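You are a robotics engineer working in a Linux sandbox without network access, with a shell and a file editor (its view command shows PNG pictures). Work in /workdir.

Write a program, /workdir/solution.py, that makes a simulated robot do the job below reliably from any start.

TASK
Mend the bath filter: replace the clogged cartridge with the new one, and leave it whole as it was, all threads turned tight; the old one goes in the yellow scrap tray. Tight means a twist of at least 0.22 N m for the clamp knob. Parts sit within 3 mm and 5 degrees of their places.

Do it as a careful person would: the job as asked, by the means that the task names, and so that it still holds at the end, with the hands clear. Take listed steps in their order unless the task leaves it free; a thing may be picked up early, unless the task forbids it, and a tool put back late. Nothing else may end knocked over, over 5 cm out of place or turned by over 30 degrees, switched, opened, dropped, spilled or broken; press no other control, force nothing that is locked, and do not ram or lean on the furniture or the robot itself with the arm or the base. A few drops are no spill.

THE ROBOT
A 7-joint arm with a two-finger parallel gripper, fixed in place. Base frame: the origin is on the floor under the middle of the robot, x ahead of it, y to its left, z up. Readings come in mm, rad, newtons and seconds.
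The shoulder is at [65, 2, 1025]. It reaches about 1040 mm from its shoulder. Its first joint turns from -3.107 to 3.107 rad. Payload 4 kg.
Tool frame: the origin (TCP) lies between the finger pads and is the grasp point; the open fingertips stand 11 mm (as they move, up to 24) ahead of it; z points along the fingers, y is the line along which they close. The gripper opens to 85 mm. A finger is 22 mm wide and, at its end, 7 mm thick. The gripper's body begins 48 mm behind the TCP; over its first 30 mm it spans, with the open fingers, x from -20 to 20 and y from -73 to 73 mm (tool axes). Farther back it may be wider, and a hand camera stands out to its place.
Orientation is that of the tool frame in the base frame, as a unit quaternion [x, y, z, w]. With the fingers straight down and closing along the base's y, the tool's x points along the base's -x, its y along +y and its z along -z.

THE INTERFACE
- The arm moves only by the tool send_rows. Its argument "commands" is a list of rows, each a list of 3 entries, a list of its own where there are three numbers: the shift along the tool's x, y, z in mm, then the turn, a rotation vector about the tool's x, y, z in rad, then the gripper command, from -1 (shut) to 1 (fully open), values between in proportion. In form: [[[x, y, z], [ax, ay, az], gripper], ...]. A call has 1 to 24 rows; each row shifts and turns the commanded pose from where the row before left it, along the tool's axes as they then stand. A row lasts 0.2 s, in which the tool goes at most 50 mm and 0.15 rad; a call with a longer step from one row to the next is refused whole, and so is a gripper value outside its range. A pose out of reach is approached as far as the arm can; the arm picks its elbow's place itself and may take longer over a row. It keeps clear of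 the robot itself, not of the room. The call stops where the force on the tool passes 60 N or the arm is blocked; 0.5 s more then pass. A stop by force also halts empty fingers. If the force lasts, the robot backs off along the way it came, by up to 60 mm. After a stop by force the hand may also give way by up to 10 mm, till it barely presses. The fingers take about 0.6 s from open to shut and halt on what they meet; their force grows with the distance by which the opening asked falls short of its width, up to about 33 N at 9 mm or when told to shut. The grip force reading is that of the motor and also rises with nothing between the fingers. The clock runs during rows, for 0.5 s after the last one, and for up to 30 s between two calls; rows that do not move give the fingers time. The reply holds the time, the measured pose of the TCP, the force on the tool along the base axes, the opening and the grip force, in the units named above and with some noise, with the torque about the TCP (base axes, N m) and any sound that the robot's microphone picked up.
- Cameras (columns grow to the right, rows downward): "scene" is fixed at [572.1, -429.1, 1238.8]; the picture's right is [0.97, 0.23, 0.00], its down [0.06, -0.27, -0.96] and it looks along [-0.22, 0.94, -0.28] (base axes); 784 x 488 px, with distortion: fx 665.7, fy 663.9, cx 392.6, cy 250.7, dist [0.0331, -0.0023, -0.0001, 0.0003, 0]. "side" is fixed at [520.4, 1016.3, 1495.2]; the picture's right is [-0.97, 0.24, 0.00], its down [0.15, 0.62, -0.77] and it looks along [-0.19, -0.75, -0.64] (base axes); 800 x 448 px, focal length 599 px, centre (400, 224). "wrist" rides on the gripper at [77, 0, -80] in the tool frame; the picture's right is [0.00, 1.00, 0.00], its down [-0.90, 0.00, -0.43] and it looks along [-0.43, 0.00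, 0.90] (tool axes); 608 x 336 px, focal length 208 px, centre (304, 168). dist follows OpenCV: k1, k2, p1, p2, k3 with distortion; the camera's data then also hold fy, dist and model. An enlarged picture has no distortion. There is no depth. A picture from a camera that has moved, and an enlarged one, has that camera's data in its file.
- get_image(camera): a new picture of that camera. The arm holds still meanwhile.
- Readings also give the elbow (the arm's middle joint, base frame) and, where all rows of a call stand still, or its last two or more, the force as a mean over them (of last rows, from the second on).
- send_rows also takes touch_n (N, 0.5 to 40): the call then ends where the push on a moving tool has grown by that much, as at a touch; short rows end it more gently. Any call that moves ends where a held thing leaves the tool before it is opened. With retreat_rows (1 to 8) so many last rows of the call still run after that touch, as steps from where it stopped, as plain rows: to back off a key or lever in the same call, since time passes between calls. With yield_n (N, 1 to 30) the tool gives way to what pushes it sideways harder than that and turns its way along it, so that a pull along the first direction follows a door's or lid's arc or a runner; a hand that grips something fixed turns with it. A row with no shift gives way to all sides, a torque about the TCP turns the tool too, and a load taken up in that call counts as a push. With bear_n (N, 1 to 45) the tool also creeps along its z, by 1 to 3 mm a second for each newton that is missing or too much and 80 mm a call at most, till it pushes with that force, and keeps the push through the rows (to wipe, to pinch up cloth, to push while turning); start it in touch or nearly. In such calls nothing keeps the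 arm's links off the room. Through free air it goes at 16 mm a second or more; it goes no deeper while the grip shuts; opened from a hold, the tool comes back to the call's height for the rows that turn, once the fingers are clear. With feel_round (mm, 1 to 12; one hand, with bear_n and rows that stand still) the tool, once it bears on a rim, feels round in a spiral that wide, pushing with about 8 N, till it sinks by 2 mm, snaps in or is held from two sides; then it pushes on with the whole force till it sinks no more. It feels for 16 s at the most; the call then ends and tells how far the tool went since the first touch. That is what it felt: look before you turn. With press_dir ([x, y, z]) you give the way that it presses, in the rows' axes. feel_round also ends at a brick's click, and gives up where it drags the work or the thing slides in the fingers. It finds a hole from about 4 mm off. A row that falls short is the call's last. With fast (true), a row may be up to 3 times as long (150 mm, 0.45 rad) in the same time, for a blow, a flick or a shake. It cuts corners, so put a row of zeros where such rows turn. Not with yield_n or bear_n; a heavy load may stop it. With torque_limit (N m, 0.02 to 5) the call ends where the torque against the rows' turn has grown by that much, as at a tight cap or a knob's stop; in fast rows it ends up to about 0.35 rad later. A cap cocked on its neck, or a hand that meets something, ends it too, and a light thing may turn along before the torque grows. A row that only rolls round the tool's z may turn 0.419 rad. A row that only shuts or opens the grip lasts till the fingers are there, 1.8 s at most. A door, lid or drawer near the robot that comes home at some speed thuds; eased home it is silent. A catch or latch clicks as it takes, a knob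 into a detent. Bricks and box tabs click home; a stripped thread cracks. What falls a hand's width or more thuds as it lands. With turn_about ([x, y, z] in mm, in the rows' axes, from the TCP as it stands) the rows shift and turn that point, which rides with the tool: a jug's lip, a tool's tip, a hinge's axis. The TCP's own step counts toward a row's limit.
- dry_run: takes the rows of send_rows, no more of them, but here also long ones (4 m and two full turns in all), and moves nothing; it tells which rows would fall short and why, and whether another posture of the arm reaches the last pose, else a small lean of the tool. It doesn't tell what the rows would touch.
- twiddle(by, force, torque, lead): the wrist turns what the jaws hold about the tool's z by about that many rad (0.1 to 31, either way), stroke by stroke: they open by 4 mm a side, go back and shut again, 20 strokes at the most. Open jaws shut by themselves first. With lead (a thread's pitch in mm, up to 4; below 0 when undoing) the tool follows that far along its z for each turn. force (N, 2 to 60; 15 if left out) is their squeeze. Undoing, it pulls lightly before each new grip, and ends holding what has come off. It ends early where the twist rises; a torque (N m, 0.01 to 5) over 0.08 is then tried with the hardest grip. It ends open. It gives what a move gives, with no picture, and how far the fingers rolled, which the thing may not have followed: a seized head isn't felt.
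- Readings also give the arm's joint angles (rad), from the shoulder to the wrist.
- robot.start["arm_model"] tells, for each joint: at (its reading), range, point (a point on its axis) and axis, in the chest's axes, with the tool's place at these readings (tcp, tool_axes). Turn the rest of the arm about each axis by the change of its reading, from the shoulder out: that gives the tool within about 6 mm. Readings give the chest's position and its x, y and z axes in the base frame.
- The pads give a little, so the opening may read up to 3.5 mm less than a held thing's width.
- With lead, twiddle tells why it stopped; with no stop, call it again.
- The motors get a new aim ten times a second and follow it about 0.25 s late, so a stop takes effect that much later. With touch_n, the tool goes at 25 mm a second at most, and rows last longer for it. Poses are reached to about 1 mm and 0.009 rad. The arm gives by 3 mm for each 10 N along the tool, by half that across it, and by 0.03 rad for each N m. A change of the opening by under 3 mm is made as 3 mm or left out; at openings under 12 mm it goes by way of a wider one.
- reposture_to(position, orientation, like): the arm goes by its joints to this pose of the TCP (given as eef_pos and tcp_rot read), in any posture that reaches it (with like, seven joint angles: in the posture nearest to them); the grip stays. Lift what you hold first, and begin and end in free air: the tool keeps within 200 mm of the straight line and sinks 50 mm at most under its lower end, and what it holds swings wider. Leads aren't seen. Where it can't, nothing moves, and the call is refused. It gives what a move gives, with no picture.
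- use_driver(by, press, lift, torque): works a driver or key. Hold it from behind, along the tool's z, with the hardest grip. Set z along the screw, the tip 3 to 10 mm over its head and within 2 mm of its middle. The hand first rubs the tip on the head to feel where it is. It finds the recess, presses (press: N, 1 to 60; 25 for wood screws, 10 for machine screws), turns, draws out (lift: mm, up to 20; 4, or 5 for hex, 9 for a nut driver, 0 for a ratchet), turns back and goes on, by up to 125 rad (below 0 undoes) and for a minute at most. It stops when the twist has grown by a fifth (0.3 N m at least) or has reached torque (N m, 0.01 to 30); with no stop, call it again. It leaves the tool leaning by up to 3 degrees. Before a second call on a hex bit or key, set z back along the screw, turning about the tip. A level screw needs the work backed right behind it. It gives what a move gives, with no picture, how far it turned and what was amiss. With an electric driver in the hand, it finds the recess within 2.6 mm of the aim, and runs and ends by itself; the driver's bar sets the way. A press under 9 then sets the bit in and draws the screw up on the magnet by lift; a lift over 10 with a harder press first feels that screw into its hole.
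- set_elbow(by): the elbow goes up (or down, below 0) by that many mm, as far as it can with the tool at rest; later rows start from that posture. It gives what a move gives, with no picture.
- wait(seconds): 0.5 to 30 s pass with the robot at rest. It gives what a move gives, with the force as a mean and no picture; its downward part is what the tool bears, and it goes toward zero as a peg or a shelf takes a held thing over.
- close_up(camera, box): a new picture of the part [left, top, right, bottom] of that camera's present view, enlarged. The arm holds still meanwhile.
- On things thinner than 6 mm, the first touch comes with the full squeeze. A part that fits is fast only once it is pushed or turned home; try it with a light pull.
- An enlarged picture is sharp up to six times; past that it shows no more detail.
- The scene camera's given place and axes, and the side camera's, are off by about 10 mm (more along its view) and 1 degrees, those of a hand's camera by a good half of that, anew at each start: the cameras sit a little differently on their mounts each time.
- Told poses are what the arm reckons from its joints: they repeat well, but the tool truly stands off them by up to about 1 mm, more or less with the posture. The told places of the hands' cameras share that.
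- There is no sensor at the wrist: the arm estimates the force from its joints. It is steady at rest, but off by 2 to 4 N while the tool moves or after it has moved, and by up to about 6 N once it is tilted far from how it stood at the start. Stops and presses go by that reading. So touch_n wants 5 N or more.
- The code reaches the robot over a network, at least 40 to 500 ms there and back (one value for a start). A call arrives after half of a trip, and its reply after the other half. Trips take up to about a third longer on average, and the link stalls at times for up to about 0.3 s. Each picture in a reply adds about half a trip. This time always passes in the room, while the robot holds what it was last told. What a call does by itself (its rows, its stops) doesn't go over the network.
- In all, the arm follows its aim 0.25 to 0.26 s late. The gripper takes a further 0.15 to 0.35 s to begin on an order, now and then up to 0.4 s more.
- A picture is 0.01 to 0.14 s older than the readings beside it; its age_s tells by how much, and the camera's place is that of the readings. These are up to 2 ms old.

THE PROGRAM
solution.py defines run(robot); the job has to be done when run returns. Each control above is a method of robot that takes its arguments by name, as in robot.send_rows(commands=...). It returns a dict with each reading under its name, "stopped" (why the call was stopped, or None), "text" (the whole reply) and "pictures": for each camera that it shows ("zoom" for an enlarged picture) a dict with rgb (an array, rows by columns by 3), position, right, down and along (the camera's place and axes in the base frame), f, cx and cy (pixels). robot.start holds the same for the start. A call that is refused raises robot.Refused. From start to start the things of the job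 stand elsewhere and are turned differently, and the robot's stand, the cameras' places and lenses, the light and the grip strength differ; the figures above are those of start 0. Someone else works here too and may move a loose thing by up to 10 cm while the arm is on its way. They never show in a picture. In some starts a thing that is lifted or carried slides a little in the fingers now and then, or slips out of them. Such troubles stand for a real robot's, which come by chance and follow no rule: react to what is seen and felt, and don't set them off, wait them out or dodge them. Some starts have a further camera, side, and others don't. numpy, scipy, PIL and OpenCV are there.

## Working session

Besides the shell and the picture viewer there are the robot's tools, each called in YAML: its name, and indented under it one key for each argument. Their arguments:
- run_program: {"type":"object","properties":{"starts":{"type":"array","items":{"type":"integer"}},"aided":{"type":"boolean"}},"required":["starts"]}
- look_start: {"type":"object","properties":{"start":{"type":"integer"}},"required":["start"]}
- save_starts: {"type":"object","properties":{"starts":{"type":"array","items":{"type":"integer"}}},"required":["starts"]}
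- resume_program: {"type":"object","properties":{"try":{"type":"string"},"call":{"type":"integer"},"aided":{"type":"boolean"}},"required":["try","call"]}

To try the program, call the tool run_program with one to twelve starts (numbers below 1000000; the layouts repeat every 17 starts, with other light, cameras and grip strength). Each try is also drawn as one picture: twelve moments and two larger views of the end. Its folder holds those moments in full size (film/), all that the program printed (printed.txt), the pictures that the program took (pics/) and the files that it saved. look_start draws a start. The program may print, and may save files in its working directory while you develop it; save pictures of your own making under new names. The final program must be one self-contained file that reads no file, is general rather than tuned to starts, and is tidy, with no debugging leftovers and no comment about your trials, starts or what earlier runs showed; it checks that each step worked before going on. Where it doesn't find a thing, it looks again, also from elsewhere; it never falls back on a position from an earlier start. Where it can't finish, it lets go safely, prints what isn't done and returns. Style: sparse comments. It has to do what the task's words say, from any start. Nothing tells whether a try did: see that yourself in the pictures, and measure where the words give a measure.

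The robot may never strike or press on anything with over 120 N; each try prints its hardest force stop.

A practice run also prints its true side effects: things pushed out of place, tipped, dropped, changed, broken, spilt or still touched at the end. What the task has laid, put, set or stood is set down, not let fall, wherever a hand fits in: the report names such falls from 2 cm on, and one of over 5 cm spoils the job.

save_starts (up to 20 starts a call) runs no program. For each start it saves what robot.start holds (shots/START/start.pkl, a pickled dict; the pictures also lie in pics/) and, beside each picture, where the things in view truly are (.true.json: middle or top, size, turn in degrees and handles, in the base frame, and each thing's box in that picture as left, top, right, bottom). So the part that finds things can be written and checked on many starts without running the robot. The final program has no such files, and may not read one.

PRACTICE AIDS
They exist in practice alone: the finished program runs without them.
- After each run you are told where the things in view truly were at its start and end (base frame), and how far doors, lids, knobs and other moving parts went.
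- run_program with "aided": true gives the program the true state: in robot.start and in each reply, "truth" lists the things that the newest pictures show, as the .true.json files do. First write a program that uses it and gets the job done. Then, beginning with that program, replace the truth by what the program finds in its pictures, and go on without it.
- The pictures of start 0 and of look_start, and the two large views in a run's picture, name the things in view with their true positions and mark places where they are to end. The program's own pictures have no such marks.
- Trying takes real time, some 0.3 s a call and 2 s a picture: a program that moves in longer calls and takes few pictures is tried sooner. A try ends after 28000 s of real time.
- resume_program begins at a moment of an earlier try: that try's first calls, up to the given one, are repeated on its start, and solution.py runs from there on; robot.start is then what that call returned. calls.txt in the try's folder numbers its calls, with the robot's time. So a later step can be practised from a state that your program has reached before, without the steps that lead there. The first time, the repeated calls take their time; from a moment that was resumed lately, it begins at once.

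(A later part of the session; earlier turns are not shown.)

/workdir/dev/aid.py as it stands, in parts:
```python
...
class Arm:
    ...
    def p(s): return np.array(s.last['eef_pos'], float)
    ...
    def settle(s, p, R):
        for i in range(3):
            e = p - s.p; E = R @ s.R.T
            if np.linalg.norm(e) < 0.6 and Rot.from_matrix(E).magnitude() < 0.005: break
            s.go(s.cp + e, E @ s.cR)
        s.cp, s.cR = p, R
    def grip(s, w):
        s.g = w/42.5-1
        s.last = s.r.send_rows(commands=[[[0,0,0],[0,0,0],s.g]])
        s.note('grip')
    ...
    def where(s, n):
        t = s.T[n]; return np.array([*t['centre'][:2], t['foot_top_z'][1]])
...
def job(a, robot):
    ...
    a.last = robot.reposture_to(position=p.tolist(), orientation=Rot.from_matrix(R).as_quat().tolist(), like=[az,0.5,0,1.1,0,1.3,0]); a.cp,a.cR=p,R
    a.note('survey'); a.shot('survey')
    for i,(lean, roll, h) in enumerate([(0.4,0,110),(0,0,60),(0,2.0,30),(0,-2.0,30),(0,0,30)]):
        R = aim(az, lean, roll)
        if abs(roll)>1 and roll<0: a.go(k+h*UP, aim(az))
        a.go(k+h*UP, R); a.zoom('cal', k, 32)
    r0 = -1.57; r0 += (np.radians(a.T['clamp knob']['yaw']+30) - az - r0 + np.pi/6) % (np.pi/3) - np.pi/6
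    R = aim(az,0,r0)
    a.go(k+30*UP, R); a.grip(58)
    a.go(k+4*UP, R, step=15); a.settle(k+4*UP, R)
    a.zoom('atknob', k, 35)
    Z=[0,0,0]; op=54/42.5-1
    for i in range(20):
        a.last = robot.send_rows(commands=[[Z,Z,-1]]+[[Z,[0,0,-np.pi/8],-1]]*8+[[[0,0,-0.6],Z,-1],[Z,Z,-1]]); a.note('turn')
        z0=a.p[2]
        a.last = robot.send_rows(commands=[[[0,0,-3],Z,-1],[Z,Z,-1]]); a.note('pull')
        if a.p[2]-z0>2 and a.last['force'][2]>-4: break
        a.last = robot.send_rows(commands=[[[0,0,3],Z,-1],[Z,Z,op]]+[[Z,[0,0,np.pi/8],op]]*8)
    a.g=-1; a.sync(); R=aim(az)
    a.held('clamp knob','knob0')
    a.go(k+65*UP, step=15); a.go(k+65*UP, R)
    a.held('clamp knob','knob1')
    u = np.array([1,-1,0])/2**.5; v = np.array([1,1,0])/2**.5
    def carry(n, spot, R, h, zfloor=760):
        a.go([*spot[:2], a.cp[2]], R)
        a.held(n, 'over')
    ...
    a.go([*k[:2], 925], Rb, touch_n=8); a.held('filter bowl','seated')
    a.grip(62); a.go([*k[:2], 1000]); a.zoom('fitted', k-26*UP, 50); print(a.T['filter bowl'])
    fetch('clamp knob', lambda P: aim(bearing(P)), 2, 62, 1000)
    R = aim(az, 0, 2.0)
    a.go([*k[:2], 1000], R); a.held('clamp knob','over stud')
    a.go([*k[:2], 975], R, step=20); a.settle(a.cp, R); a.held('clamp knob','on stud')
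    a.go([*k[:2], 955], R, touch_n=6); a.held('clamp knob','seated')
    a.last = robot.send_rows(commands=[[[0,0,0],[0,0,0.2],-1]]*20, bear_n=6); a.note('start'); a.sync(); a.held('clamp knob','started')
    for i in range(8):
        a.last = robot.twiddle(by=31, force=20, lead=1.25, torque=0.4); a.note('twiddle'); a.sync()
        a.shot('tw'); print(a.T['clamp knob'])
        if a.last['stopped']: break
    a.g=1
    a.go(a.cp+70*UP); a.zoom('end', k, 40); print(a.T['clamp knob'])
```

run_program:
  starts: [0]
  aided: true

```text
start 0: the program ran to its end; ended at 483 s after 204 calls; force stops 0; side effects: none; picture: runs/009_start0/film.png
truly, at the start (base frame, mm): new cartridge middle [600.0, 332.0, 810.0], turned 74.0 degrees; filter bowl middle [495.0, 453.0, 862.0], turned -45.0 degrees; clamp knob middle [495.0, 453.0, 941.0], turned -45.0 degrees; clogged cartridge middle [495.0, 453.0, 854.0], turned -45.0 degrees; yellow scrap tray top [258.0, 563.0, 764.0], turned -41.0 degrees
truly, at the end (base frame, mm): new cartridge middle [496.0, 452.0, 854.0], turned 90.0 degrees; filter bowl middle [496.0, 452.0, 862.0], turned -45.0 degrees; clamp knob middle [495.0, 453.0, 941.0], turned -72.0 degrees; clogged cartridge middle [259.0, 562.0, 814.0], turned -20.0 degrees; yellow scrap tray top [259.0, 563.0, 764.0], turned -41.0 degrees; filter base middle [495.0, 453.0, 850.0], turned -45.0 degrees; yellow scrap tray middle [259.0, 563.0, 777.0], turned -41.0 degrees; sponge middle [778.0, 453.0, 776.0]; stained cotton rag middle [677.0, 697.0, 763.0], its own corners [[432.0, 668.0, 767.0], [690.0, 468.0, 764.0], [900.0, 718.0, 765.0], [642.0, 918.0, 763.0]], 100% lying open
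.6 j [0.54, 0.96, -0.86, 0.77, 0.67, 1.6, 1.71] {}
go [495.  453.2 975. ] t 292.2 p [494.9, 453.0, 975.0] F [0.2, -1.1, 1.8] T [0.3, 0.02, 0.21] open 41.6 32.7 j [0.54, 0.96, -0.86, 0.77, 0.67, 1.6, 1.71] {}
go [495.1 453.2 975. ] t 293.0 p [495.1, 453.0, 974.9] F [0.5, -1.0, 1.2] T [0.2, -0.05, 0.18] open 41.6 33.1 j [0.55, 0.96, -0.85, 0.76, 0.67, 1.61, 1.71] {}
  HELD on stud [496.0, 452.0, 959.0] 0 -43.0 [  0.9  -1.  -15.9]
go [495. 453. 955.] t 294.6 p [494.1, 453.7, 964.3] F [-2.5, 1.6, 2.9] T [0.11, -0.01, 0.22] open 41.6 32.4 j [0.54, 0.97, -0.85, 0.79, 0.67, 1.59, 1.7] {'stopped': "stopped in row 1: the force on the tool changed by as much as was asked; the commanded pose now lies on the row's line, as far along as the tool got", 'stopped in row 1': "the force on the tool changed by as much as was asked; the commanded pose now lies on the row's line, as far along as the tool got"}
  HELD seated [495.0, 453.0, 948.0] 0 -43.0 [  0.9  -0.7 -16.3]
start t 301.4 p [494.7, 453.2, 963.1] F [-2.2, -0.9, 6.2] T [0.22, 0.03, 0.17] open 41.6 32.4 j [0.79, 0.84, -0.03, 0.83, 0.02, 1.47, -2.0] {}
  HELD started [495.0, 453.0, 948.0] 0 88.0 [  0.3  -0.2 -15.1]
twiddle t 364.1 p [495.3, 454.1, 961.2] F [0.2, -0.9, 1.6] T [0.07, -0.11, 0.13] open 61.6 0.1 j [0.94, 0.86, 0.35, 0.84, -0.26, 1.48, -2.75] {'fingers rolled': 13.439, 'strokes': 5}
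{'name': 'clamp knob', 'centre': [495.0, 453.0, 945.0], 'size': [42.0, 42.0, 26.0], 'yaw': 38.0, 'tilt': 0, 'foot_top_z': [932.0, 958.0]}
twiddle t 426.0 p [494.2, 453.6, 960.2] F [0.1, -0.1, 1.1] T [0.13, 0.1, 0.03] open 61.6 0.0 j [0.95, 0.86, 0.4, 0.84, -0.3, 1.48, -2.74] {'fingers rolled': 12.566, 'strokes': 5}
{'name': 'clamp knob', 'centre': [495.0, 453.0, 943.0], 'size': [42.0, 42.0, 26.0], 'yaw': 39.0, 'tilt': 0, 'foot_top_z': [930.0, 956.0]}
twiddle t 480.7 p [494.6, 453.7, 957.8] F [0.0, -0.5, 2.4] T [0.18, -0.12, -0.02] open 62.0 0.0 j [0.8, 0.85, -0.02, 0.84, 0.02, 1.46, -0.75] {'stopped': 'the twist at the wrist rose to the torque asked for', 'fingers rolled': 7.854, 'strokes': 5}
{'name': 'clamp knob', 'centre': [495.0, 453.0, 941.0], 'size': [42.0, 42.0, 26.0], 'yaw': -72.0, 'tilt': 0, 'foot_top_z': [928.0, 954.0]}
go [ 494.6  453.7 1027.8] t 482.4 p [493.9, 453.3, 1027.8] F [0.1, -0.5, 2.3] T [0.18, 0.06, 0.06] open 84.8 0.1 j [0.8, 0.84, -0.01, 0.62, 0.02, 1.67, -0.74] {}
{'name': 'clamp knob', 'centre': [495.0, 453.0, 941.0], 'size': [42.0, 42.0, 26.0], 'yaw': -72.0, 'tilt': 0, 'foot_top_z': [928.0, 954.0]}
```

```bash
cd /workdir; cat runs/009_start0/printed.txt | grep -v '^go.*{}$' | grep -v ^grip | sed 's/ j \[[^]]*\]//; s/the force on the tool changed.*/touch/' | cut -c1-230
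```

```text
survey t 8.1 p [453.8, 409.3, 1129.5] F [-0.4, -0.7, 1.9] T [-0.05, 0.0, 0.02] open 85.2 0.1 {}
turn t 35.3 p [493.5, 453.7, 959.0] F [-1.8, 1.5, 3.3] T [0.21, 0.08, -0.03] open 42.0 32.5 {}
pull t 36.4 p [493.5, 453.8, 959.0] F [-1.5, 1.9, -0.8] T [0.28, -0.01, -0.02] open 42.0 32.5 {}
turn t 44.9 p [493.4, 453.8, 960.3] F [-2.0, 1.3, 1.8] T [0.13, 0.08, 0.09] open 42.0 32.6 {}
pull t 45.9 p [493.4, 453.8, 960.3] F [-1.4, 2.5, -2.5] T [0.14, 0.01, 0.09] open 42.0 32.7 {}
turn t 54.4 p [493.5, 453.8, 960.3] F [-2.5, 0.7, 2.7] T [0.2, 0.15, 0.12] open 42.0 32.8 {}
pull t 55.4 p [493.5, 453.8, 960.3] F [-2.2, 1.4, -1.5] T [0.21, 0.12, 0.14] open 42.0 32.3 {}
turn t 63.7 p [493.4, 453.7, 961.3] F [-4.1, 0.7, 2.7] T [0.35, -0.02, 0.21] open 42.0 32.5 {}
pull t 64.7 p [493.5, 453.7, 961.4] F [-3.8, 2.4, -2.2] T [0.37, -0.07, 0.2] open 42.0 32.5 {}
turn t 73.2 p [493.5, 453.6, 961.6] F [-2.8, 0.4, 2.9] T [0.17, -0.03, 0.2] open 42.0 32.3 {}
pull t 74.2 p [493.5, 453.6, 961.6] F [-2.4, 1.2, -1.4] T [0.22, -0.07, 0.19] open 42.0 32.7 {}
turn t 82.4 p [493.1, 453.9, 962.7] F [-5.0, 1.1, 3.1] T [-0.06, -0.31, 0.07] open 42.0 32.7 {}
pull t 83.4 p [493.1, 453.9, 962.7] F [-5.1, 0.2, -0.3] T [0.35, -0.37, 0.09] open 42.0 32.7 {}
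turn t 91.7 p [493.3, 453.7, 963.2] F [-2.2, 1.2, 3.0] T [-0.02, 0.12, -0.04] open 42.0 32.5 {}
pull t 92.8 p [493.3, 453.7, 963.2] F [-1.8, 2.0, -1.0] T [0.0, 0.05, -0.03] open 42.0 33.0 {}
turn t 101.0 p [494.0, 453.7, 963.5] F [-3.0, 1.0, 2.9] T [0.15, 0.0, 0.14] open 42.0 32.4 {}
pull t 102.1 p [494.0, 453.7, 963.5] F [-2.4, 2.5, -1.4] T [0.09, -0.04, 0.14] open 42.0 32.6 {}
turn t 110.5 p [493.3, 453.8, 963.8] F [-2.4, 1.0, 1.3] T [0.17, 0.0, 0.07] open 42.0 32.4 {}
pull t 111.6 p [493.3, 453.8, 963.8] F [-2.4, 1.2, -1.3] T [0.22, -0.05, 0.05] open 42.0 32.5 {}
turn t 119.9 p [493.9, 453.5, 964.7] F [-1.7, 1.1, 1.6] T [0.22, 0.05, 0.14] open 41.6 32.7 {}
pull t 120.9 p [493.9, 453.5, 964.7] F [-1.2, 1.7, -2.3] T [0.2, 0.02, 0.13] open 41.6 32.4 {}
turn t 129.4 p [493.9, 453.4, 965.5] F [-0.9, 1.8, 2.6] T [0.1, 0.18, 0.13] open 41.6 32.1 {}
pull t 130.4 p [493.9, 453.4, 965.5] F [-0.6, 2.4, -1.5] T [0.13, 0.13, 0.11] open 41.6 32.6 {}
turn t 138.7 p [494.0, 453.2, 966.1] F [-2.0, 1.5, 3.2] T [0.05, 0.05, 0.12] open 41.6 32.3 {}
pull t 139.8 p [494.4, 453.2, 967.5] F [-2.9, 0.7, 1.3] T [0.19, -0.01, 0.08] open 41.6 32.3 {}
turn t 148.0 p [494.1, 453.5, 965.7] F [-3.1, 0.7, 1.9] T [0.34, 0.02, 0.09] open 41.6 32.7 {}
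pull t 149.1 p [494.2, 453.1, 967.6] F [-3.0, 0.5, 0.2] T [0.24, 0.07, 0.02] open 41.6 32.7 {}
turn t 157.2 p [494.4, 453.6, 966.4] F [-2.8, 0.5, 0.0] T [0.04, 0.08, 0.04] open 41.6 32.7 {}
pull t 158.2 p [494.4, 453.2, 969.2] F [-3.1, -0.1, -0.5] T [0.2, 0.04, 0.05] open 41.6 32.9 {}
  HELD knob0 [496.0, 452.0, 952.0] 0 -39.0 [  1.6  -1.2 -17.2]
  HELD knob1 [495.0, 452.0, 1002.0] 0 -158.0 [  0.2  -1.1 -17.3]
  HELD over [98.0, 662.0, 1001.0] 0 -117.0 [  0.6  -1.3 -17.6]
  HELD low [98.0, 662.0, 785.0] 0 -117.0 [  0.9  -0.8 -17.1]
go [ 95.5 661.6 778.6] t 170.5 p [97.4, 662.9, 790.6] F [-0.7, -0.3, 1.4] T [0.06, -0.12, 0.2] open 41.6 32.3 {'stopped': "stopped in row 1: touch
  HELD got filter bowl [495.0, 452.0, 862.0] 0 -45.0 [ -0.2  -1.5 -75.8]
  HELD up filter bowl [495.0, 452.0, 1019.0] 0 -45.0 [  0.7  -0.3 -75.3]
  HELD over [562.0, 193.0, 1018.0] 0 -70.0 [  0.4  -2.1 -76.1]
  HELD low [562.0, 194.0, 838.0] 1 -70.0 [ -0.6  -0.9 -75.6]
go [562.2 194.9 890.1] t 193.1 p [562.3, 195.1, 901.6] F [-0.1, -0.1, 1.7] T [0.05, 0.0, 0.08] open 38.0 32.7 {'stopped': "stopped in row 1: touch
  HELD got clogged cartridge [496.0, 452.0, 854.0] 0 -45.0 [  1.   -0.4 -46.3]
  HELD up clogged cartridge [496.0, 452.0, 1009.0] 0 -45.0 [  0.3  -0.4 -45.8]
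  HELD over [258.0, 564.0, 1008.0] 0 -20.0 [ -0.1   0.1 -46.4]
  HELD low [259.0, 562.0, 825.0] 0 -20.0 [  0.4  -1.8 -47. ]
go [258.  563.  848.4] t 215.4 p [257.8, 562.8, 860.2] F [-0.2, -0.5, 2.1] T [0.09, -0.08, 0.1] open 56.0 32.8 {'stopped': "stopped in row 1: touch
  MOVED new cartridge [600. 332. 860.] [545. 313. 860.]
  MOVED new cartridge [545. 313. 860.] [508. 300. 860.]
  HELD got new cartridge [509.0, 299.0, 810.0] 0 78.0 [  0.7  -1.3 -45.7]
  HELD up new cartridge [508.0, 299.0, 1010.0] 0 78.0 [  0.9  -1.6 -45.3]
  HELD over stud [495.0, 453.0, 1008.0] 0 90.0 [  0.1  -0.2 -47. ]
  HELD on stud [496.0, 452.0, 884.0] 0 90.0 [  1.2  -1.2 -46.4]
go [495. 453. 885.] t 243.4 p [495.0, 453.4, 900.0] F [0.0, -1.3, 1.6] T [0.2, 0.04, 0.11] open 54.4 32.5 {'stopped': "stopped in row 1: touch
  HELD seated [496.0, 452.0, 854.0] 0 90.0 [  1.   -1.4 -46. ]
{'name': 'new cartridge', 'centre': [496.0, 452.0, 854.0], 'size': [56.0, 56.0, 100.0], 'yaw': 90.0, 'tilt': 0, 'foot_top_z': [804.0, 904.0]}
  HELD got filter bowl [562.0, 194.0, 826.0] 0 -70.0 [  0.1  -0.7 -75.6]
  HELD up filter bowl [562.0, 194.0, 1019.0] 0 -70.0 [ -0.1  -0.6 -75.4]
  HELD over stud [494.0, 453.0, 1019.0] 0 -45.0 [  0.3  -0.3 -75.3]
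  HELD on stud [496.0, 452.0, 910.0] 0 -45.0 [  0.9  -1.2 -75.3]
go [495. 453. 925.] t 269.1 p [495.2, 453.4, 937.6] F [-0.7, -0.1, 2.1] T [-0.01, -0.13, 0.13] open 38.0 32.8 {'stopped': "stopped in row 2: touch
  HELD seated [496.0, 452.0, 862.0] 0 -45.0 [  0.8  -1.4 -75.6]
{'name': 'filter bowl', 'centre': [496.0, 452.0, 862.0], 'size': [80.0, 80.0, 132.0], 'yaw': -45.0, 'tilt': 0, 'foot_top_z': [796.0, 928.0]}
  HELD got clamp knob [99.0, 661.0, 773.0] 1 -117.0 [  1.2  -1.3 -16. ]
  HELD up clamp knob [99.0, 662.0, 985.0] 1 -117.0 [  0.7  -0.3 -15.4]
  HELD over stud [496.0, 452.0, 984.0] 0 -43.0 [  1.4  -1.1 -16.4]
  HELD on stud [496.0, 452.0, 959.0] 0 -43.0 [  0.9  -1.  -15.9]
go [495. 453. 955.] t 294.6 p [494.1, 453.7, 964.3] F [-2.5, 1.6, 2.9] T [0.11, -0.01, 0.22] open 41.6 32.4 {'stopped': "stopped in row 1: touch
  HELD seated [495.0, 453.0, 948.0] 0 -43.0 [  0.9  -0.7 -16.3]
start t 301.4 p [494.7, 453.2, 963.1] F [-2.2, -0.9, 6.2] T [0.22, 0.03, 0.17] open 41.6 32.4 {}
  HELD started [495.0, 453.0, 948.0] 0 88.0 [  0.3  -0.2 -15.1]
twiddle t 364.1 p [495.3, 454.1, 961.2] F [0.2, -0.9, 1.6] T [0.07, -0.11, 0.13] open 61.6 0.1 {'fingers rolled': 13.439, 'strokes': 5}
{'name': 'clamp knob', 'centre': [495.0, 453.0, 945.0], 'size': [42.0, 42.0, 26.0], 'yaw': 38.0, 'tilt': 0, 'foot_top_z': [932.0, 958.0]}
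twiddle t 426.0 p [494.2, 453.6, 960.2] F [0.1, -0.1, 1.1] T [0.13, 0.1, 0.03] open 61.6 0.0 {'fingers rolled': 12.566, 'strokes': 5}
{'name': 'clamp knob', 'centre': [495.0, 453.0, 943.0], 'size': [42.0, 42.0, 26.0], 'yaw': 39.0, 'tilt': 0, 'foot_top_z': [930.0, 956.0]}
twiddle t 480.7 p [494.6, 453.7, 957.8] F [0.0, -0.5, 2.4] T [0.18, -0.12, -0.02] open 62.0 0.0 {'stopped': 'the twist at the wrist rose to the torque asked for', 'fingers rolled': 7.854, 'strokes': 5}
{'name': 'clamp knob', 'centre': [495.0, 453.0, 941.0], 'size': [42.0, 42.0, 26.0], 'yaw': -72.0, 'tilt': 0, 'foot_top_z': [928.0, 954.0]}
{'name': 'clamp knob', 'centre': [495.0, 453.0, 941.0], 'size': [42.0, 42.0, 26.0], 'yaw': -72.0, 'tilt': 0, 'foot_top_z': [928.0, 954.0]}
```

```bash
cd /workdir; python3 - <<'E'
s=open('dev/aid.py').read()
s=s.replace("[[[0,0,-3],Z,-1],[Z,Z,-1]]","[[[0,0,-5],Z,-1],[Z,Z,-1]]").replace("[[[0,0,3],Z,-1]","[[[0,0,5],Z,-1]").replace("if a.p[2]-z0>2 and","if a.p[2]-z0>3 and")
s=s.replace("""    for i in range(8):
        a.last = robot.twiddle(by=31""","""    a.grip(58)
    for i in range(0):
        a.last = robot.twiddle(by=31""")
s=s.replace("for i in range(3):\n            P = a.where(n)","for i in range(4):\n            P = a.where(n)")
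open('dev/aid.py','w').write(s)
E
cp dev/aid.py solution.py
```

```text
(no output)
```

run_program:
  starts: [1,2,3,4,5,6,7,8,9,10,11,13]
  aided: true

```text
start 1: the program ran to its end; ended at 287 s after 189 calls; force stops 0; side effects: none; picture: runs/010_start1/film.png
truly, at the start (base frame, mm): new cartridge middle [605.0, 37.0, 810.0], turned 145.0 degrees; filter bowl middle [460.0, 276.0, 862.0], turned -45.0 degrees; clamp knob middle [460.0, 276.0, 941.0], turned -45.0 degrees; clogged cartridge middle [460.0, 276.0, 854.0], turned -45.0 degrees; yellow scrap tray top [255.0, 395.0, 764.0], turned -14.0 degrees
truly, at the end (base frame, mm): new cartridge middle [460.0, 276.0, 854.0], turned 176.0 degrees; filter bowl middle [460.0, 275.0, 862.0], turned -56.0 degrees; clamp knob middle [460.0, 276.0, 948.0], turned 132.0 degrees; clogged cartridge middle [255.0, 395.0, 814.0], turned -16.0 degrees; yellow scrap tray top [255.0, 396.0, 764.0], turned -14.0 degrees; filter base middle [460.0, 276.0, 850.0], turned -45.0 degrees; yellow scrap tray middle [255.0, 396.0, 777.0], turned -14.0 degrees; sponge middle [742.0, 276.0, 776.0]; stained cotton rag middle [642.0, 520.0, 763.0], its own corners [[397.0, 491.0, 767.0], [655.0, 291.0, 764.0], [865.0, 541.0, 765.0], [607.0, 741.0, 763.0]], 100% lying open
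. 582. 813.] t 265.7 p [206.5, 581.3, 812.2] F [0.5, -1.4, 0.9] T [0.16, 0.06, -0.11] open 42.0 32.7 j [0.97, 1.06, -0.81, 1.19, 0.75, 1.19, -0.44] {}
go [ 206.  582. 1000.] t 268.0 p [206.1, 581.3, 999.5] F [0.2, 0.3, -0.1] T [-0.01, 0.31, -0.15] open 42.0 32.4 j [1.02, 0.88, -0.87, 0.87, 0.63, 1.6, -0.31] {}
  HELD up clamp knob [206.0, 580.0, 984.0] 1 -72.0 [ -0.1  -1.3 -15.5]
go [ 460.  276. 1000.] t 270.9 p [461.1, 275.9, 999.8] F [0.3, -0.4, -0.3] T [0.07, 0.14, -0.02] open 42.0 32.8 j [-0.04, 0.83, -1.35, 1.39, 0.8, 1.54, 1.36] {}
  HELD over stud [463.0, 275.0, 985.0] 1 1.0 [  1.9  -0.9 -14.8]
go [460. 276. 975.] t 272.3 p [460.9, 276.1, 975.2] F [0.9, 0.0, -0.2] T [-0.06, 0.22, 0.05] open 42.0 32.9 j [-0.04, 0.85, -1.33, 1.44, 0.82, 1.48, 1.34] {}
go [459.1 275.9 974.8] t 273.1 p [459.4, 276.4, 974.9] F [0.1, 0.1, -1.0] T [-0.1, 0.12, 0.03] open 42.0 33.1 j [-0.05, 0.85, -1.34, 1.44, 0.82, 1.48, 1.35] {}
go [459.7 275.5 974.9] t 274.0 p [460.2, 275.3, 975.8] F [-0.6, 0.4, 0.0] T [-0.24, -0.02, -0.11] open 42.0 32.8 j [-0.04, 0.85, -1.33, 1.43, 0.82, 1.49, 1.34] {}
go [459.5 276.2 974.1] t 274.8 p [460.4, 276.9, 974.1] F [-0.2, -0.4, 0.1] T [-0.06, 0.05, -0.14] open 42.0 32.8 j [-0.04, 0.85, -1.33, 1.44, 0.82, 1.48, 1.34] {}
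  HELD on stud [463.0, 276.0, 959.0] 1 1.0 [  2.6  -0.9 -15.1]
go [460. 276. 955.] t 276.4 p [460.8, 277.0, 968.3] F [1.0, -0.5, -0.3] T [0.05, 0.32, -0.05] open 42.0 32.3 j [-0.04, 0.85, -1.32, 1.45, 0.83, 1.47, 1.33] {'stopped': "stopped in row 1: the force on the tool changed by as much as was asked; the commanded pose now lies on the row's line, as far along as the tool got", 'stopped in row 1': "the force on the tool changed by as much as was asked; the commanded pose now lies on the row's line, as far along as the tool got"}
  HELD seated [463.0, 276.0, 953.0] 1 1.0 [  2.2  -1.  -15.3]
start t 283.2 p [459.6, 274.1, 963.1] F [-2.9, -5.0, 5.3] T [-0.03, 0.4, -0.08] open 42.0 32.4 j [0.46, 0.5, -0.23, 1.48, 0.12, 1.17, -2.1] {}
  HELD started [460.0, 276.0, 948.0] 0 132.0 [  0.4   1.9 -15.1]
grip t 285.1 p [459.6, 274.0, 963.2] F [0.2, 0.0, -0.4] T [0.06, 0.13, -0.07] open 58.0 0.0 j [0.45, 0.5, -0.23, 1.48, 0.12, 1.17, -2.1] {}
go [ 459.6  274.1 1033.1] t 286.7 p [460.2, 276.1, 1030.6] F [0.1, -0.9, 0.5] T [0.14, 0.0, 0.14] open 84.8 0.1 j [0.46, 0.45, -0.23, 1.34, 0.1, 1.36, -2.08] {}
{'name': 'clamp knob', 'centre': [460.0, 276.0, 948.0], 'size': [42.0, 42.0, 26.0], 'yaw': 132.0, 'tilt': 0, 'foot_top_z': [935.0, 961.0]}

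start 2: the program ran to its end; ended at 282 s after 190 calls; force stops 0; side effects: none; picture: runs/010_start2/film.png
truly, at the start (base frame, mm): new cartridge middle [720.0, 191.0, 810.0], turned 15.0 degrees; filter bowl middle [601.0, 347.0, 862.0], turned -45.0 degrees; clamp knob middle [601.0, 347.0, 941.0], turned -45.0 degrees; clogged cartridge middle [601.0, 347.0, 854.0], turned -45.0 degrees; yellow scrap tray top [434.0, 501.0, 764.0], turned -49.0 degrees
truly, at the end (base frame, mm): new cartridge middle [602.0, 346.0, 854.0], turned 32.0 degrees; filter bowl middle [601.0, 347.0, 862.0], turned -45.0 degrees; clamp knob middle [601.0, 347.0, 948.0], turned 134.0 degrees; clogged cartridge middle [434.0, 501.0, 814.0], turned -24.0 degrees; yellow scrap tray top [435.0, 501.0, 764.0], turned -49.0 degrees; filter base middle [601.0, 347.0, 850.0], turned -45.0 degrees; yellow scrap tray middle [435.0, 501.0, 777.0], turned -49.0 degrees; sponge middle [884.0, 347.0, 776.0]; stained cotton rag middle [783.0, 591.0, 763.0], its own corners [[538.0, 562.0, 767.0], [797.0, 362.0, 764.0], [1006.0, 612.0, 765.0], [748.0, 812.0, 763.0]], 100% lying open
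.0, 0.4, 0.9] T [-0.06, 0.07, 0.04] open 62.4 0.0 j [-0.06, 1.07, -0.36, 0.98, 0.35, 1.14, -0.18] {}
grip t 260.6 p [701.4, 56.9, 787.9] F [1.0, 0.4, 0.9] T [-0.09, 0.04, 0.04] open 42.1 32.5 j [-0.06, 1.07, -0.36, 0.98, 0.35, 1.14, -0.19] {}
  HELD got clamp knob [701.0, 56.0, 773.0] 1 -141.0 [ -0.4  -0.9 -14.9]
go [701.  57. 813.] t 261.9 p [701.2, 57.0, 813.1] F [-0.1, -0.9, -1.2] T [0.24, -0.04, -0.08] open 42.1 33.2 j [-0.06, 1.04, -0.36, 0.96, 0.34, 1.18, -0.18] {}
go [ 701.   57. 1000.] t 264.1 p [700.0, 56.9, 999.9] F [0.0, 1.7, -0.4] T [-0.14, -0.16, 0.01] open 42.1 32.9 j [-0.01, 0.92, -0.36, 0.59, 0.28, 1.66, -0.11] {}
  HELD up clamp knob [699.0, 56.0, 985.0] 1 -141.0 [ -1.   -0.9 -14.9]
go [ 601.  347. 1000.] t 268.4 p [601.6, 347.0, 1000.5] F [-0.4, -0.2, -2.2] T [0.11, -0.08, -0.01] open 42.1 33.0 j [0.39, 0.98, -0.78, 0.57, 0.63, 1.71, 1.78] {}
  HELD over stud [602.0, 346.0, 986.0] 1 2.0 [  0.4  -1.  -14.5]
go [601. 347. 975.] t 269.6 p [602.0, 346.7, 975.0] F [-0.6, -0.4, -0.4] T [0.06, -0.32, 0.14] open 42.1 32.5 j [0.36, 0.99, -0.78, 0.66, 0.63, 1.64, 1.76] {}
go [600.  347.3 975. ] t 270.4 p [601.0, 347.3, 974.7] F [-1.3, -0.3, -0.6] T [0.02, -0.38, 0.19] open 42.1 32.6 j [0.36, 0.99, -0.78, 0.66, 0.63, 1.64, 1.76] {}
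  HELD on stud [602.0, 346.0, 960.0] 1 2.0 [  1.   -1.3 -14.7]
go [601. 347. 955.] t 272.0 p [600.0, 347.6, 962.6] F [-1.1, 0.4, 0.4] T [0.12, -0.39, 0.1] open 41.6 32.3 j [0.35, 0.99, -0.78, 0.71, 0.63, 1.6, 1.75] {'stopped': "stopped in row 1: the force on the tool changed by as much as was asked; the commanded pose now lies on the row's line, as far along as the tool got", 'stopped in row 1': "the force on the tool changed by as much as was asked; the commanded pose now lies on the row's line, as far along as the tool got"}
  HELD seated [601.0, 347.0, 948.0] 0 2.0 [  1.   -0.6 -14.6]
start t 278.7 p [601.1, 346.5, 961.7] F [-0.1, -1.1, 6.5] T [0.07, 0.24, 0.05] open 41.6 31.9 j [0.57, 0.89, -0.0, 0.73, 0.0, 1.51, -1.99] {}
  HELD started [601.0, 347.0, 948.0] 0 134.0 [ -0.1   0.5 -13.7]
grip t 280.5 p [601.2, 346.5, 961.8] F [0.2, -0.7, 0.6] T [0.2, 0.09, 0.01] open 58.3 0.0 j [0.57, 0.89, -0.0, 0.73, 0.0, 1.52, -1.99] {}
go [ 601.1  346.5 1031.7] t 282.0 p [600.7, 347.0, 1027.4] F [1.4, 1.2, 1.0] T [-0.17, 0.21, 0.05] open 85.3 0.1 j [0.57, 0.91, 0.01, 0.49, -0.0, 1.74, -1.99] {}
{'name': 'clamp knob', 'centre': [601.0, 347.0, 948.0], 'size': [42.0, 42.0, 26.0], 'yaw': 134.0, 'tilt': 0, 'foot_top_z': [935.0, 961.0]}

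start 3: the program ran to its end; ended at 313 s after 192 calls; force stops 0; side effects: none; picture: runs/010_start3/film.png
truly, at the start (base frame, mm): new cartridge middle [758.0, 126.0, 810.0], turned 17.0 degrees; filter bowl middle [601.0, 276.0, 862.0], turned -45.0 degrees; clamp knob middle [601.0, 276.0, 941.0], turned -45.0 degrees; clogged cartridge middle [601.0, 276.0, 854.0], turned -45.0 degrees; yellow scrap tray top [370.0, 396.0, 764.0], turned -81.0 degrees
truly, at the end (base frame, mm): new cartridge middle [602.0, 276.0, 854.0], turned 34.0 degrees; filter bowl middle [600.0, 276.0, 862.0], turned -45.0 degrees; clamp knob middle [601.0, 276.0, 948.0], turned 124.0 degrees; clogged cartridge middle [371.0, 396.0, 814.0], turned -20.0 degrees; yellow scrap tray top [370.0, 396.0, 764.0], turned -81.0 degrees; filter base middle [601.0, 276.0, 850.0], turned -45.0 degrees; yellow scrap tray middle [370.0, 396.0, 777.0], turned -81.0 degrees; sponge middle [884.0, 276.0, 776.0]; stained cotton rag middle [783.0, 520.0, 763.0], its own corners [[538.0, 491.0, 767.0], [797.0, 292.0, 764.0], [1006.0, 541.0, 765.0], [748.0, 741.0, 763.0]], 100% lying open
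-0.4 -14.7]
go [345. 586. 813.] t 289.8 p [345.0, 585.2, 812.6] F [0.6, -0.6, -0.1] T [-0.07, 0.09, 0.12] open 42.0 31.0 j [0.84, 1.15, -0.79, 0.92, 0.73, 1.3, -0.35] {}
go [ 345.  586. 1000.] t 292.1 p [344.6, 584.2, 999.5] F [0.3, 0.2, -0.6] T [-0.29, 0.07, 0.09] open 42.0 31.9 j [0.94, 1.01, -0.82, 0.53, 0.68, 1.74, -0.2] {}
  HELD up clamp knob [345.0, 584.0, 985.0] 1 -84.0 [  0.4  -0.2 -14.5]
go [ 601.  276. 1000.] t 295.3 p [600.8, 273.9, 997.7] F [0.2, 0.4, -0.5] T [-0.28, 0.08, 0.08] open 42.0 31.5 j [0.11, 0.99, -1.18, 0.84, 0.89, 1.7, 1.59] {}
  HELD over stud [602.0, 273.0, 983.0] 1 -7.0 [  1.2  -0.9 -14.7]
go [601. 276. 975.] t 296.9 p [601.1, 274.2, 972.5] F [0.5, -1.3, -0.3] T [0.07, 0.17, 0.02] open 42.0 31.5 j [0.09, 1.0, -1.17, 0.9, 0.89, 1.64, 1.56] {}
go [600.9 277.8 977.5] t 297.8 p [600.4, 276.4, 974.8] F [1.0, -0.8, -0.2] T [0.02, 0.21, 0.01] open 42.0 31.7 j [0.1, 1.0, -1.17, 0.9, 0.89, 1.64, 1.57] {}
go [601.5 277.4 977.7] t 298.8 p [601.8, 275.4, 975.9] F [0.2, -1.3, -0.9] T [-0.01, 0.0, -0.08] open 42.0 31.7 j [0.11, 1.0, -1.16, 0.89, 0.89, 1.65, 1.58] {}
go [600.7 278.  976.8] t 299.8 p [599.8, 276.7, 974.1] F [1.9, -1.5, -1.1] T [0.0, 0.24, 0.09] open 42.0 31.6 j [0.11, 1.0, -1.16, 0.9, 0.89, 1.65, 1.56] {}
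  HELD on stud [601.0, 276.0, 960.0] 1 -7.0 [  1.2  -0.7 -14.1]
go [601. 276. 955.] t 301.8 p [600.4, 276.4, 962.8] F [1.8, 0.1, 0.8] T [-0.11, 0.33, 0.06] open 42.0 31.5 j [0.1, 1.01, -1.15, 0.92, 0.89, 1.62, 1.55] {'stopped': "stopped in row 1: the force on the tool changed by as much as was asked; the commanded pose now lies on the row's line, as far along as the tool got", 'stopped in row 1': "the force on the tool changed by as much as was asked; the commanded pose now lies on the row's line, as far along as the tool got"}
  HELD seated [601.0, 276.0, 948.0] 0 -7.0 [  0.6  -0.4 -14.8]
start t 309.0 p [600.9, 275.7, 961.8] F [-1.3, 0.9, 5.6] T [-0.43, 0.23, 0.04] open 42.0 31.5 j [0.37, 0.8, -0.25, 0.95, 0.18, 1.41, -2.1] {}
  HELD started [601.0, 276.0, 948.0] 0 124.0 [  0.1   0.3 -13.8]
grip t 311.1 p [600.9, 275.6, 961.9] F [1.3, 0.1, 0.6] T [-0.21, 0.2, 0.09] open 57.5 0.1 j [0.37, 0.8, -0.25, 0.95, 0.18, 1.41, -2.1] {}
go [ 600.9  275.7 1031.8] t 312.3 p [600.2, 276.3, 1028.2] F [1.6, 0.1, -0.8] T [-0.12, 0.17, -0.1] open 85.3 0.0 j [0.39, 0.78, -0.24, 0.77, 0.17, 1.61, -2.08] {}
{'name': 'clamp knob', 'centre': [601.0, 276.0, 948.0], 'size': [42.0, 42.0, 26.0], 'yaw': 124.0, 'tilt': 0, 'foot_top_z': [935.0, 961.0]}

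start 4: the program ran to its end; ended at 273 s after 189 calls; force stops 0; side effects: none; picture: runs/010_start4/film.png
truly, at the start (base frame, mm): new cartridge middle [719.0, 283.0, 810.0], turned -82.0 degrees; filter bowl middle [566.0, 382.0, 862.0], turned -45.0 degrees; clamp knob middle [566.0, 382.0, 941.0], turned -45.0 degrees; clogged cartridge middle [566.0, 382.0, 854.0], turned -45.0 degrees; yellow scrap tray top [337.0, 541.0, 764.0], turned -64.0 degrees; yellow scrap tray middle [337.0, 541.0, 777.0], turned -64.0 degrees
truly, at the end (base frame, mm): new cartridge middle [567.0, 382.0, 854.0], turned -68.0 degrees; filter bowl middle [566.0, 382.0, 862.0], turned -44.0 degrees; clamp knob middle [566.0, 382.0, 948.0], turned 139.0 degrees; clogged cartridge middle [338.0, 542.0, 814.0], turned -19.0 degrees; yellow scrap tray top [337.0, 542.0, 764.0], turned -64.0 degrees; filter base middle [566.0, 382.0, 850.0], turned -45.0 degrees; sponge middle [848.0, 382.0, 776.0]; yellow scrap tray middle [337.0, 542.0, 777.0], turned -64.0 degrees; stained cotton rag middle [748.0, 626.0, 763.0], its own corners [[503.0, 597.0, 767.0], [761.0, 398.0, 764.0], [971.0, 647.0, 765.0], [712.0, 847.0, 763.0]], 100% lying open
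]
go [158. 602. 813.] t 253.1 p [158.7, 602.9, 813.0] F [-0.3, 0.5, 0.1] T [-0.07, -0.04, -0.14] open 41.6 41.3 j [1.11, 1.04, -0.7, 1.14, 0.65, 1.18, -0.38] {}
go [ 158.  602. 1000.] t 255.2 p [158.4, 602.8, 1000.1] F [-0.3, 0.7, -0.7] T [-0.03, 0.01, -0.12] open 41.6 41.4 j [1.16, 0.88, -0.75, 0.81, 0.55, 1.6, -0.26] {}
  HELD up clamp knob [159.0, 602.0, 985.0] 0 -63.0 [  0.6  -0.8 -15.1]
go [ 566.  382. 1000.] t 258.2 p [566.1, 381.7, 999.7] F [-1.2, 1.3, -0.1] T [-0.18, -0.16, 0.04] open 41.6 42.0 j [0.4, 1.02, -1.05, 0.64, 0.85, 1.75, 1.7] {}
  HELD over stud [567.0, 381.0, 985.0] 0 7.0 [  0.9  -0.7 -14.7]
go [566. 382. 975.] t 259.3 p [566.4, 381.3, 974.6] F [0.8, 0.9, 0.5] T [-0.08, 0.28, 0.19] open 41.6 41.9 j [0.36, 1.03, -1.05, 0.72, 0.84, 1.68, 1.66] {}
go [565.6 382.7 975.4] t 260.1 p [565.9, 382.3, 975.3] F [0.5, -0.2, 0.3] T [0.01, 0.14, 0.03] open 41.6 42.0 j [0.36, 1.02, -1.05, 0.74, 0.84, 1.66, 1.66] {}
go [565.7 382.4 975.1] t 260.8 p [565.7, 382.7, 974.9] F [0.4, 0.3, -0.3] T [0.01, 0.13, 0.07] open 41.6 41.3 j [0.38, 1.03, -1.04, 0.71, 0.84, 1.69, 1.66] {}
go [566.  381.7 975.2] t 261.6 p [566.1, 381.6, 975.1] F [0.4, 0.8, 0.2] T [-0.15, 0.11, 0.0] open 41.6 41.6 j [0.36, 1.03, -1.05, 0.72, 0.84, 1.68, 1.66] {}
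  HELD on stud [567.0, 381.0, 960.0] 0 7.0 [  0.9  -0.6 -15.1]
go [566. 382. 955.] t 263.1 p [565.9, 381.7, 967.7] F [0.7, 1.2, 1.1] T [-0.29, 0.08, 0.06] open 41.6 41.4 j [0.35, 1.03, -1.04, 0.75, 0.84, 1.65, 1.66] {'stopped': "stopped in row 1: the force on the tool changed by as much as was asked; the commanded pose now lies on the row's line, as far along as the tool got", 'stopped in row 1': "the force on the tool changed by as much as was asked; the commanded pose now lies on the row's line, as far along as the tool got"}
  HELD seated [567.0, 381.0, 953.0] 1 7.0 [  1.1  -0.7 -14.7]
start t 269.9 p [565.8, 381.2, 962.2] F [-1.0, 0.6, 5.5] T [-0.1, 0.28, 0.17] open 41.6 41.1 j [0.56, 0.87, -0.23, 0.8, 0.18, 1.48, -2.08] {}
  HELD started [566.0, 382.0, 948.0] 0 139.0 [  0.2   0.8 -14.2]
grip t 271.6 p [565.8, 381.2, 962.3] F [-0.7, 1.2, -0.8] T [-0.1, 0.03, 0.06] open 58.4 0.0 j [0.56, 0.87, -0.23, 0.8, 0.18, 1.48, -2.08] {}
go [ 565.8  381.2 1032.2] t 272.5 p [566.0, 381.9, 1028.4] F [0.6, 1.1, -0.7] T [-0.14, 0.09, -0.02] open 85.2 0.1 j [0.58, 0.87, -0.22, 0.58, 0.17, 1.69, -2.06] {}
{'name': 'clamp knob', 'centre': [566.0, 382.0, 948.0], 'size': [42.0, 42.0, 26.0], 'yaw': 139.0, 'tilt': 0, 'foot_top_z': [935.0, 961.0]}

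start 5: the program ran to its end; ended at 241 s after 179 calls; force stops 0; side effects: none; picture: runs/010_start5/film.png
truly, at the start (base frame, mm): new cartridge middle [614.0, 275.0, 810.0], turned 28.0 degrees; filter bowl middle [459.0, 347.0, 862.0], turned -45.0 degrees; clamp knob middle [459.0, 347.0, 941.0], turned -45.0 degrees; clogged cartridge middle [459.0, 347.0, 854.0], turned -45.0 degrees; yellow scrap tray top [279.0, 533.0, 764.0], turned -50.0 degrees; yellow scrap tray middle [279.0, 533.0, 777.0], turned -50.0 degrees
truly, at the end (base frame, mm): new cartridge middle [459.0, 347.0, 854.0], turned 43.0 degrees; filter bowl middle [460.0, 347.0, 862.0], turned -46.0 degrees; clamp knob middle [619.0, 207.0, 776.0], turned -133.0 degrees; clogged cartridge middle [279.0, 534.0, 814.0], turned -18.0 degrees; yellow scrap tray top [279.0, 533.0, 764.0], turned -50.0 degrees; sponge middle [742.0, 347.0, 776.0]; filter base middle [460.0, 347.0, 850.0], turned -45.0 degrees; pen middle [870.0, 474.0, 765.0], turned 30.0 degrees; hand brush middle [933.0, 382.0, 799.0], turned 43.0 degrees
0.26, 0.02, -0.03] open 38.0 25.1 j [0.3, 0.58, -0.69, 1.41, 0.4, 1.17, -0.31] {}
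  HELD on stud [458.0, 348.0, 909.0] 0 -45.0 [ -0.9   0.6 -75.9]
go [459. 347. 925.] t 228.4 p [459.4, 347.0, 954.8] F [-0.2, -0.3, 1.5] T [-0.07, -0.01, 0.2] open 38.0 24.6 j [0.3, 0.61, -0.69, 1.47, 0.44, 1.09, -0.34] {'stopped': "stopped in row 2: the force on the tool changed by as much as was asked; the commanded pose now lies on the row's line, as far along as the tool got", 'stopped in row 2': "the force on the tool changed by as much as was asked; the commanded pose now lies on the row's line, as far along as the tool got"}
  HELD seated [458.0, 348.0, 879.0] 0 -45.0 [ -1.4   1.  -75.8]
grip t 229.9 p [459.4, 347.0, 954.8] F [-0.5, 0.6, 1.0] T [-0.07, -0.02, 0.19] open 62.4 0.1 j [0.3, 0.61, -0.69, 1.47, 0.44, 1.09, -0.34] {}
go [ 459.  347. 1000.] t 230.8 p [458.4, 346.8, 999.5] F [0.1, 0.1, 0.5] T [-0.06, -0.06, -0.05] open 62.4 0.1 j [0.3, 0.57, -0.7, 1.38, 0.4, 1.21, -0.3] {}
{'name': 'filter bowl', 'centre': [460.0, 347.0, 862.0], 'size': [80.0, 80.0, 132.0], 'yaw': -46.0, 'tilt': 0, 'foot_top_z': [796.0, 928.0]}
go [ 637.  136. 1000.] t 232.9 p [635.6, 135.3, 999.8] F [0.9, 0.6, -0.1] T [0.12, -0.08, -0.13] open 62.4 0.1 j [0.01, 0.78, -0.53, 0.94, 0.35, 1.5, -0.2] {}
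go [637. 136. 846.] t 234.4 p [636.5, 136.6, 846.4] F [0.0, 0.4, 1.4] T [-0.08, -0.12, 0.01] open 62.4 0.1 j [-0.01, 0.91, -0.5, 1.21, 0.42, 1.13, -0.28] {}
grip t 235.3 p [636.1, 136.5, 846.3] F [-0.2, 0.3, 1.0] T [-0.11, -0.05, -0.06] open 62.4 0.0 j [-0.01, 0.9, -0.5, 1.21, 0.42, 1.13, -0.28] {}
go [637. 136. 788.] t 236.6 p [635.7, 136.5, 787.8] F [-0.5, 1.0, 1.5] T [-0.26, -0.01, -0.11] open 62.4 0.1 j [0.0, 0.98, -0.46, 1.26, 0.45, 1.0, -0.3] {}
go [638.3 135.5 788.2] t 237.4 p [637.9, 135.7, 788.1] F [-0.6, 0.7, 1.3] T [-0.12, -0.07, -0.17] open 62.4 0.1 j [0.01, 0.98, -0.46, 1.23, 0.45, 1.03, -0.3] {}
go [637.4 135.8 788.1] t 238.1 p [636.1, 136.1, 788.1] F [-0.1, 0.4, 1.7] T [-0.17, -0.08, -0.22] open 62.4 0.0 j [0.0, 0.98, -0.46, 1.25, 0.45, 1.01, -0.29] {}
go [638.3 135.7 788. ] t 238.9 p [636.9, 136.0, 788.2] F [0.3, 0.1, 1.5] T [-0.25, -0.01, -0.28] open 62.4 0.1 j [0.01, 0.98, -0.46, 1.25, 0.45, 1.01, -0.3] {}
  MOVED LATE clamp knob [637. 136. 786.] [619. 207. 805.]
grip t 240.4 p [636.9, 136.2, 788.0] F [0.3, 0.3, 1.4] T [-0.26, -0.01, -0.27] open 0.0 14.0 j [0.01, 0.98, -0.46, 1.25, 0.45, 1.01, -0.3] {}
  HELD got clamp knob [619.0, 207.0, 776.0] 38 -133.0 [-17.9  70.8 -12. ]
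lost

start 6: the program ran to its end; ended at 273 s after 189 calls; force stops 0; side effects: none; picture: runs/010_start6/film.png
truly, at the start (base frame, mm): new cartridge middle [502.0, 143.0, 810.0], turned -145.0 degrees; filter bowl middle [424.0, 311.0, 862.0], turned -45.0 degrees; clamp knob middle [424.0, 311.0, 941.0], turned -45.0 degrees; clogged cartridge middle [424.0, 311.0, 854.0], turned -45.0 degrees; yellow scrap tray top [246.0, 440.0, 764.0], turned -30.0 degrees; filter base middle [424.0, 311.0, 850.0], turned -45.0 degrees; yellow scrap tray middle [246.0, 440.0, 777.0], turned -30.0 degrees
truly, at the end (base frame, mm): new cartridge middle [424.0, 311.0, 854.0], turned -123.0 degrees; filter bowl middle [424.0, 312.0, 862.0], turned -44.0 degrees; clamp knob middle [424.0, 311.0, 948.0], turned 143.0 degrees; clogged cartridge middle [246.0, 441.0, 814.0], turned -18.0 degrees; yellow scrap tray top [245.0, 440.0, 764.0], turned -30.0 degrees; filter base middle [424.0, 311.0, 850.0], turned -45.0 degrees; yellow scrap tray middle [245.0, 440.0, 777.0], turned -30.0 degrees; sponge middle [707.0, 311.0, 776.0]; stained cotton rag middle [606.0, 555.0, 763.0], its own corners [[362.0, 526.0, 767.0], [620.0, 327.0, 764.0], [829.0, 576.0, 765.0], [571.0, 777.0, 763.0]], 100% lying open
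69. 615. 813.] t 252.9 p [169.4, 615.1, 813.4] F [1.2, -1.5, -1.1] T [0.16, 0.17, -0.24] open 41.4 29.5 j [1.08, 1.09, -0.78, 1.06, 0.72, 1.23, -0.39] {}
go [ 169.  615. 1000.] t 255.1 p [169.3, 614.8, 1000.1] F [0.9, -0.2, -2.0] T [-0.03, 0.09, 0.01] open 41.4 29.1 j [1.15, 0.93, -0.83, 0.72, 0.64, 1.66, -0.26] {}
  HELD up clamp knob [169.0, 615.0, 985.0] 0 -63.0 [ -0.3   0.2 -15.1]
go [ 424.  311. 1000.] t 257.9 p [425.1, 310.7, 999.6] F [1.6, -1.0, 0.3] T [0.05, 0.33, -0.02] open 41.4 29.3 j [0.05, 0.8, -1.33, 1.41, 0.77, 1.52, 1.38] {}
  HELD over stud [425.0, 311.0, 984.0] 0 12.0 [ -0.1   0.3 -15.6]
go [424. 311. 975.] t 259.0 p [424.7, 311.7, 974.4] F [1.9, -0.3, -0.3] T [0.06, 0.24, 0.04] open 41.4 29.2 j [0.05, 0.82, -1.3, 1.46, 0.79, 1.46, 1.35] {}
go [423.3 310.3 975.6] t 259.8 p [424.2, 311.1, 975.5] F [1.7, -1.0, -1.0] T [0.06, 0.34, 0.02] open 41.4 30.2 j [0.04, 0.82, -1.31, 1.47, 0.79, 1.45, 1.36] {}
go [423.1 310.2 975.1] t 260.5 p [424.2, 311.6, 973.9] F [1.8, -0.2, -0.5] T [-0.02, 0.33, 0.08] open 41.4 29.4 j [0.05, 0.82, -1.3, 1.47, 0.79, 1.45, 1.35] {}
go [422.9 309.6 976.2] t 261.3 p [424.3, 310.1, 976.0] F [1.3, 0.0, -0.9] T [-0.11, 0.19, -0.08] open 41.4 29.6 j [0.04, 0.82, -1.31, 1.46, 0.79, 1.45, 1.36] {}
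  HELD on stud [424.0, 310.0, 961.0] 0 12.0 [ -0.3  -0.1 -15. ]
go [424. 311. 955.] t 262.9 p [424.5, 310.9, 963.3] F [1.9, -0.3, 1.4] T [0.09, 0.18, 0.08] open 41.4 29.8 j [0.05, 0.83, -1.29, 1.49, 0.8, 1.42, 1.35] {'stopped': "stopped in row 1: the force on the tool changed by as much as was asked; the commanded pose now lies on the row's line, as far along as the tool got", 'stopped in row 1': "the force on the tool changed by as much as was asked; the commanded pose now lies on the row's line, as far along as the tool got"}
  HELD seated [424.0, 311.0, 948.0] 0 12.0 [ -0.5   0.1 -15.3]
start t 269.6 p [424.2, 310.8, 962.4] F [1.2, 0.9, 4.6] T [-0.12, 0.24, 0.25] open 41.4 29.5 j [0.57, 0.48, -0.21, 1.51, 0.11, 1.16, -2.09] {}
  HELD started [424.0, 311.0, 948.0] 0 143.0 [ -0.2   0.2 -14.4]
grip t 271.2 p [424.3, 310.9, 962.5] F [0.9, 0.5, -0.4] T [0.01, 0.17, -0.02] open 58.5 0.2 j [0.57, 0.48, -0.21, 1.51, 0.11, 1.16, -2.09] {}
go [ 424.2  310.8 1032.4] t 272.8 p [424.3, 310.2, 1028.9] F [0.9, -0.7, -0.6] T [0.02, 0.11, -0.09] open 85.1 0.1 j [0.58, 0.43, -0.2, 1.37, 0.09, 1.35, -2.07] {}
{'name': 'clamp knob', 'centre': [424.0, 311.0, 948.0], 'size': [42.0, 42.0, 26.0], 'yaw': 143.0, 'tilt': 0, 'foot_top_z': [935.0, 961.0]}

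start 7: the program crashed; ended at 0 s after 1 calls; force stops 0; side effects: none; picture: runs/010_start7/film.png
truly, at the start (base frame, mm): new cartridge middle [618.0, 149.0, 810.0], turned 115.0 degrees; filter bowl middle [601.0, 347.0, 862.0], turned -45.0 degrees; clamp knob middle [601.0, 347.0, 941.0], turned -45.0 degrees; clogged cartridge middle [601.0, 347.0, 854.0], turned -45.0 degrees; yellow scrap tray top [451.0, 509.0, 764.0], turned -53.0 degrees
truly, at the end (base frame, mm): new cartridge middle [618.0, 149.0, 810.0], turned 115.0 degrees; filter bowl middle [601.0, 347.0, 862.0], turned -45.0 degrees; clamp knob middle [601.0, 347.0, 941.0], turned -45.0 degrees; clogged cartridge middle [601.0, 347.0, 854.0], turned -45.0 degrees; yellow scrap tray top [451.0, 509.0, 764.0], turned -53.0 degrees
Traceback (most recent call last):
  File "solution.py", line 68, in run
    try: job(a, robot)
         ~~~^^^^^^^^^^
  File "solution.py", line 77, in job
    a.last = robot.reposture_to(position=p.tolist(), orientation=Rot.from_matrix(R).as_quat().tolist(), like=[az,0.5,0,1.1,0,1.3,0]); a.cp,a.cR=p,R
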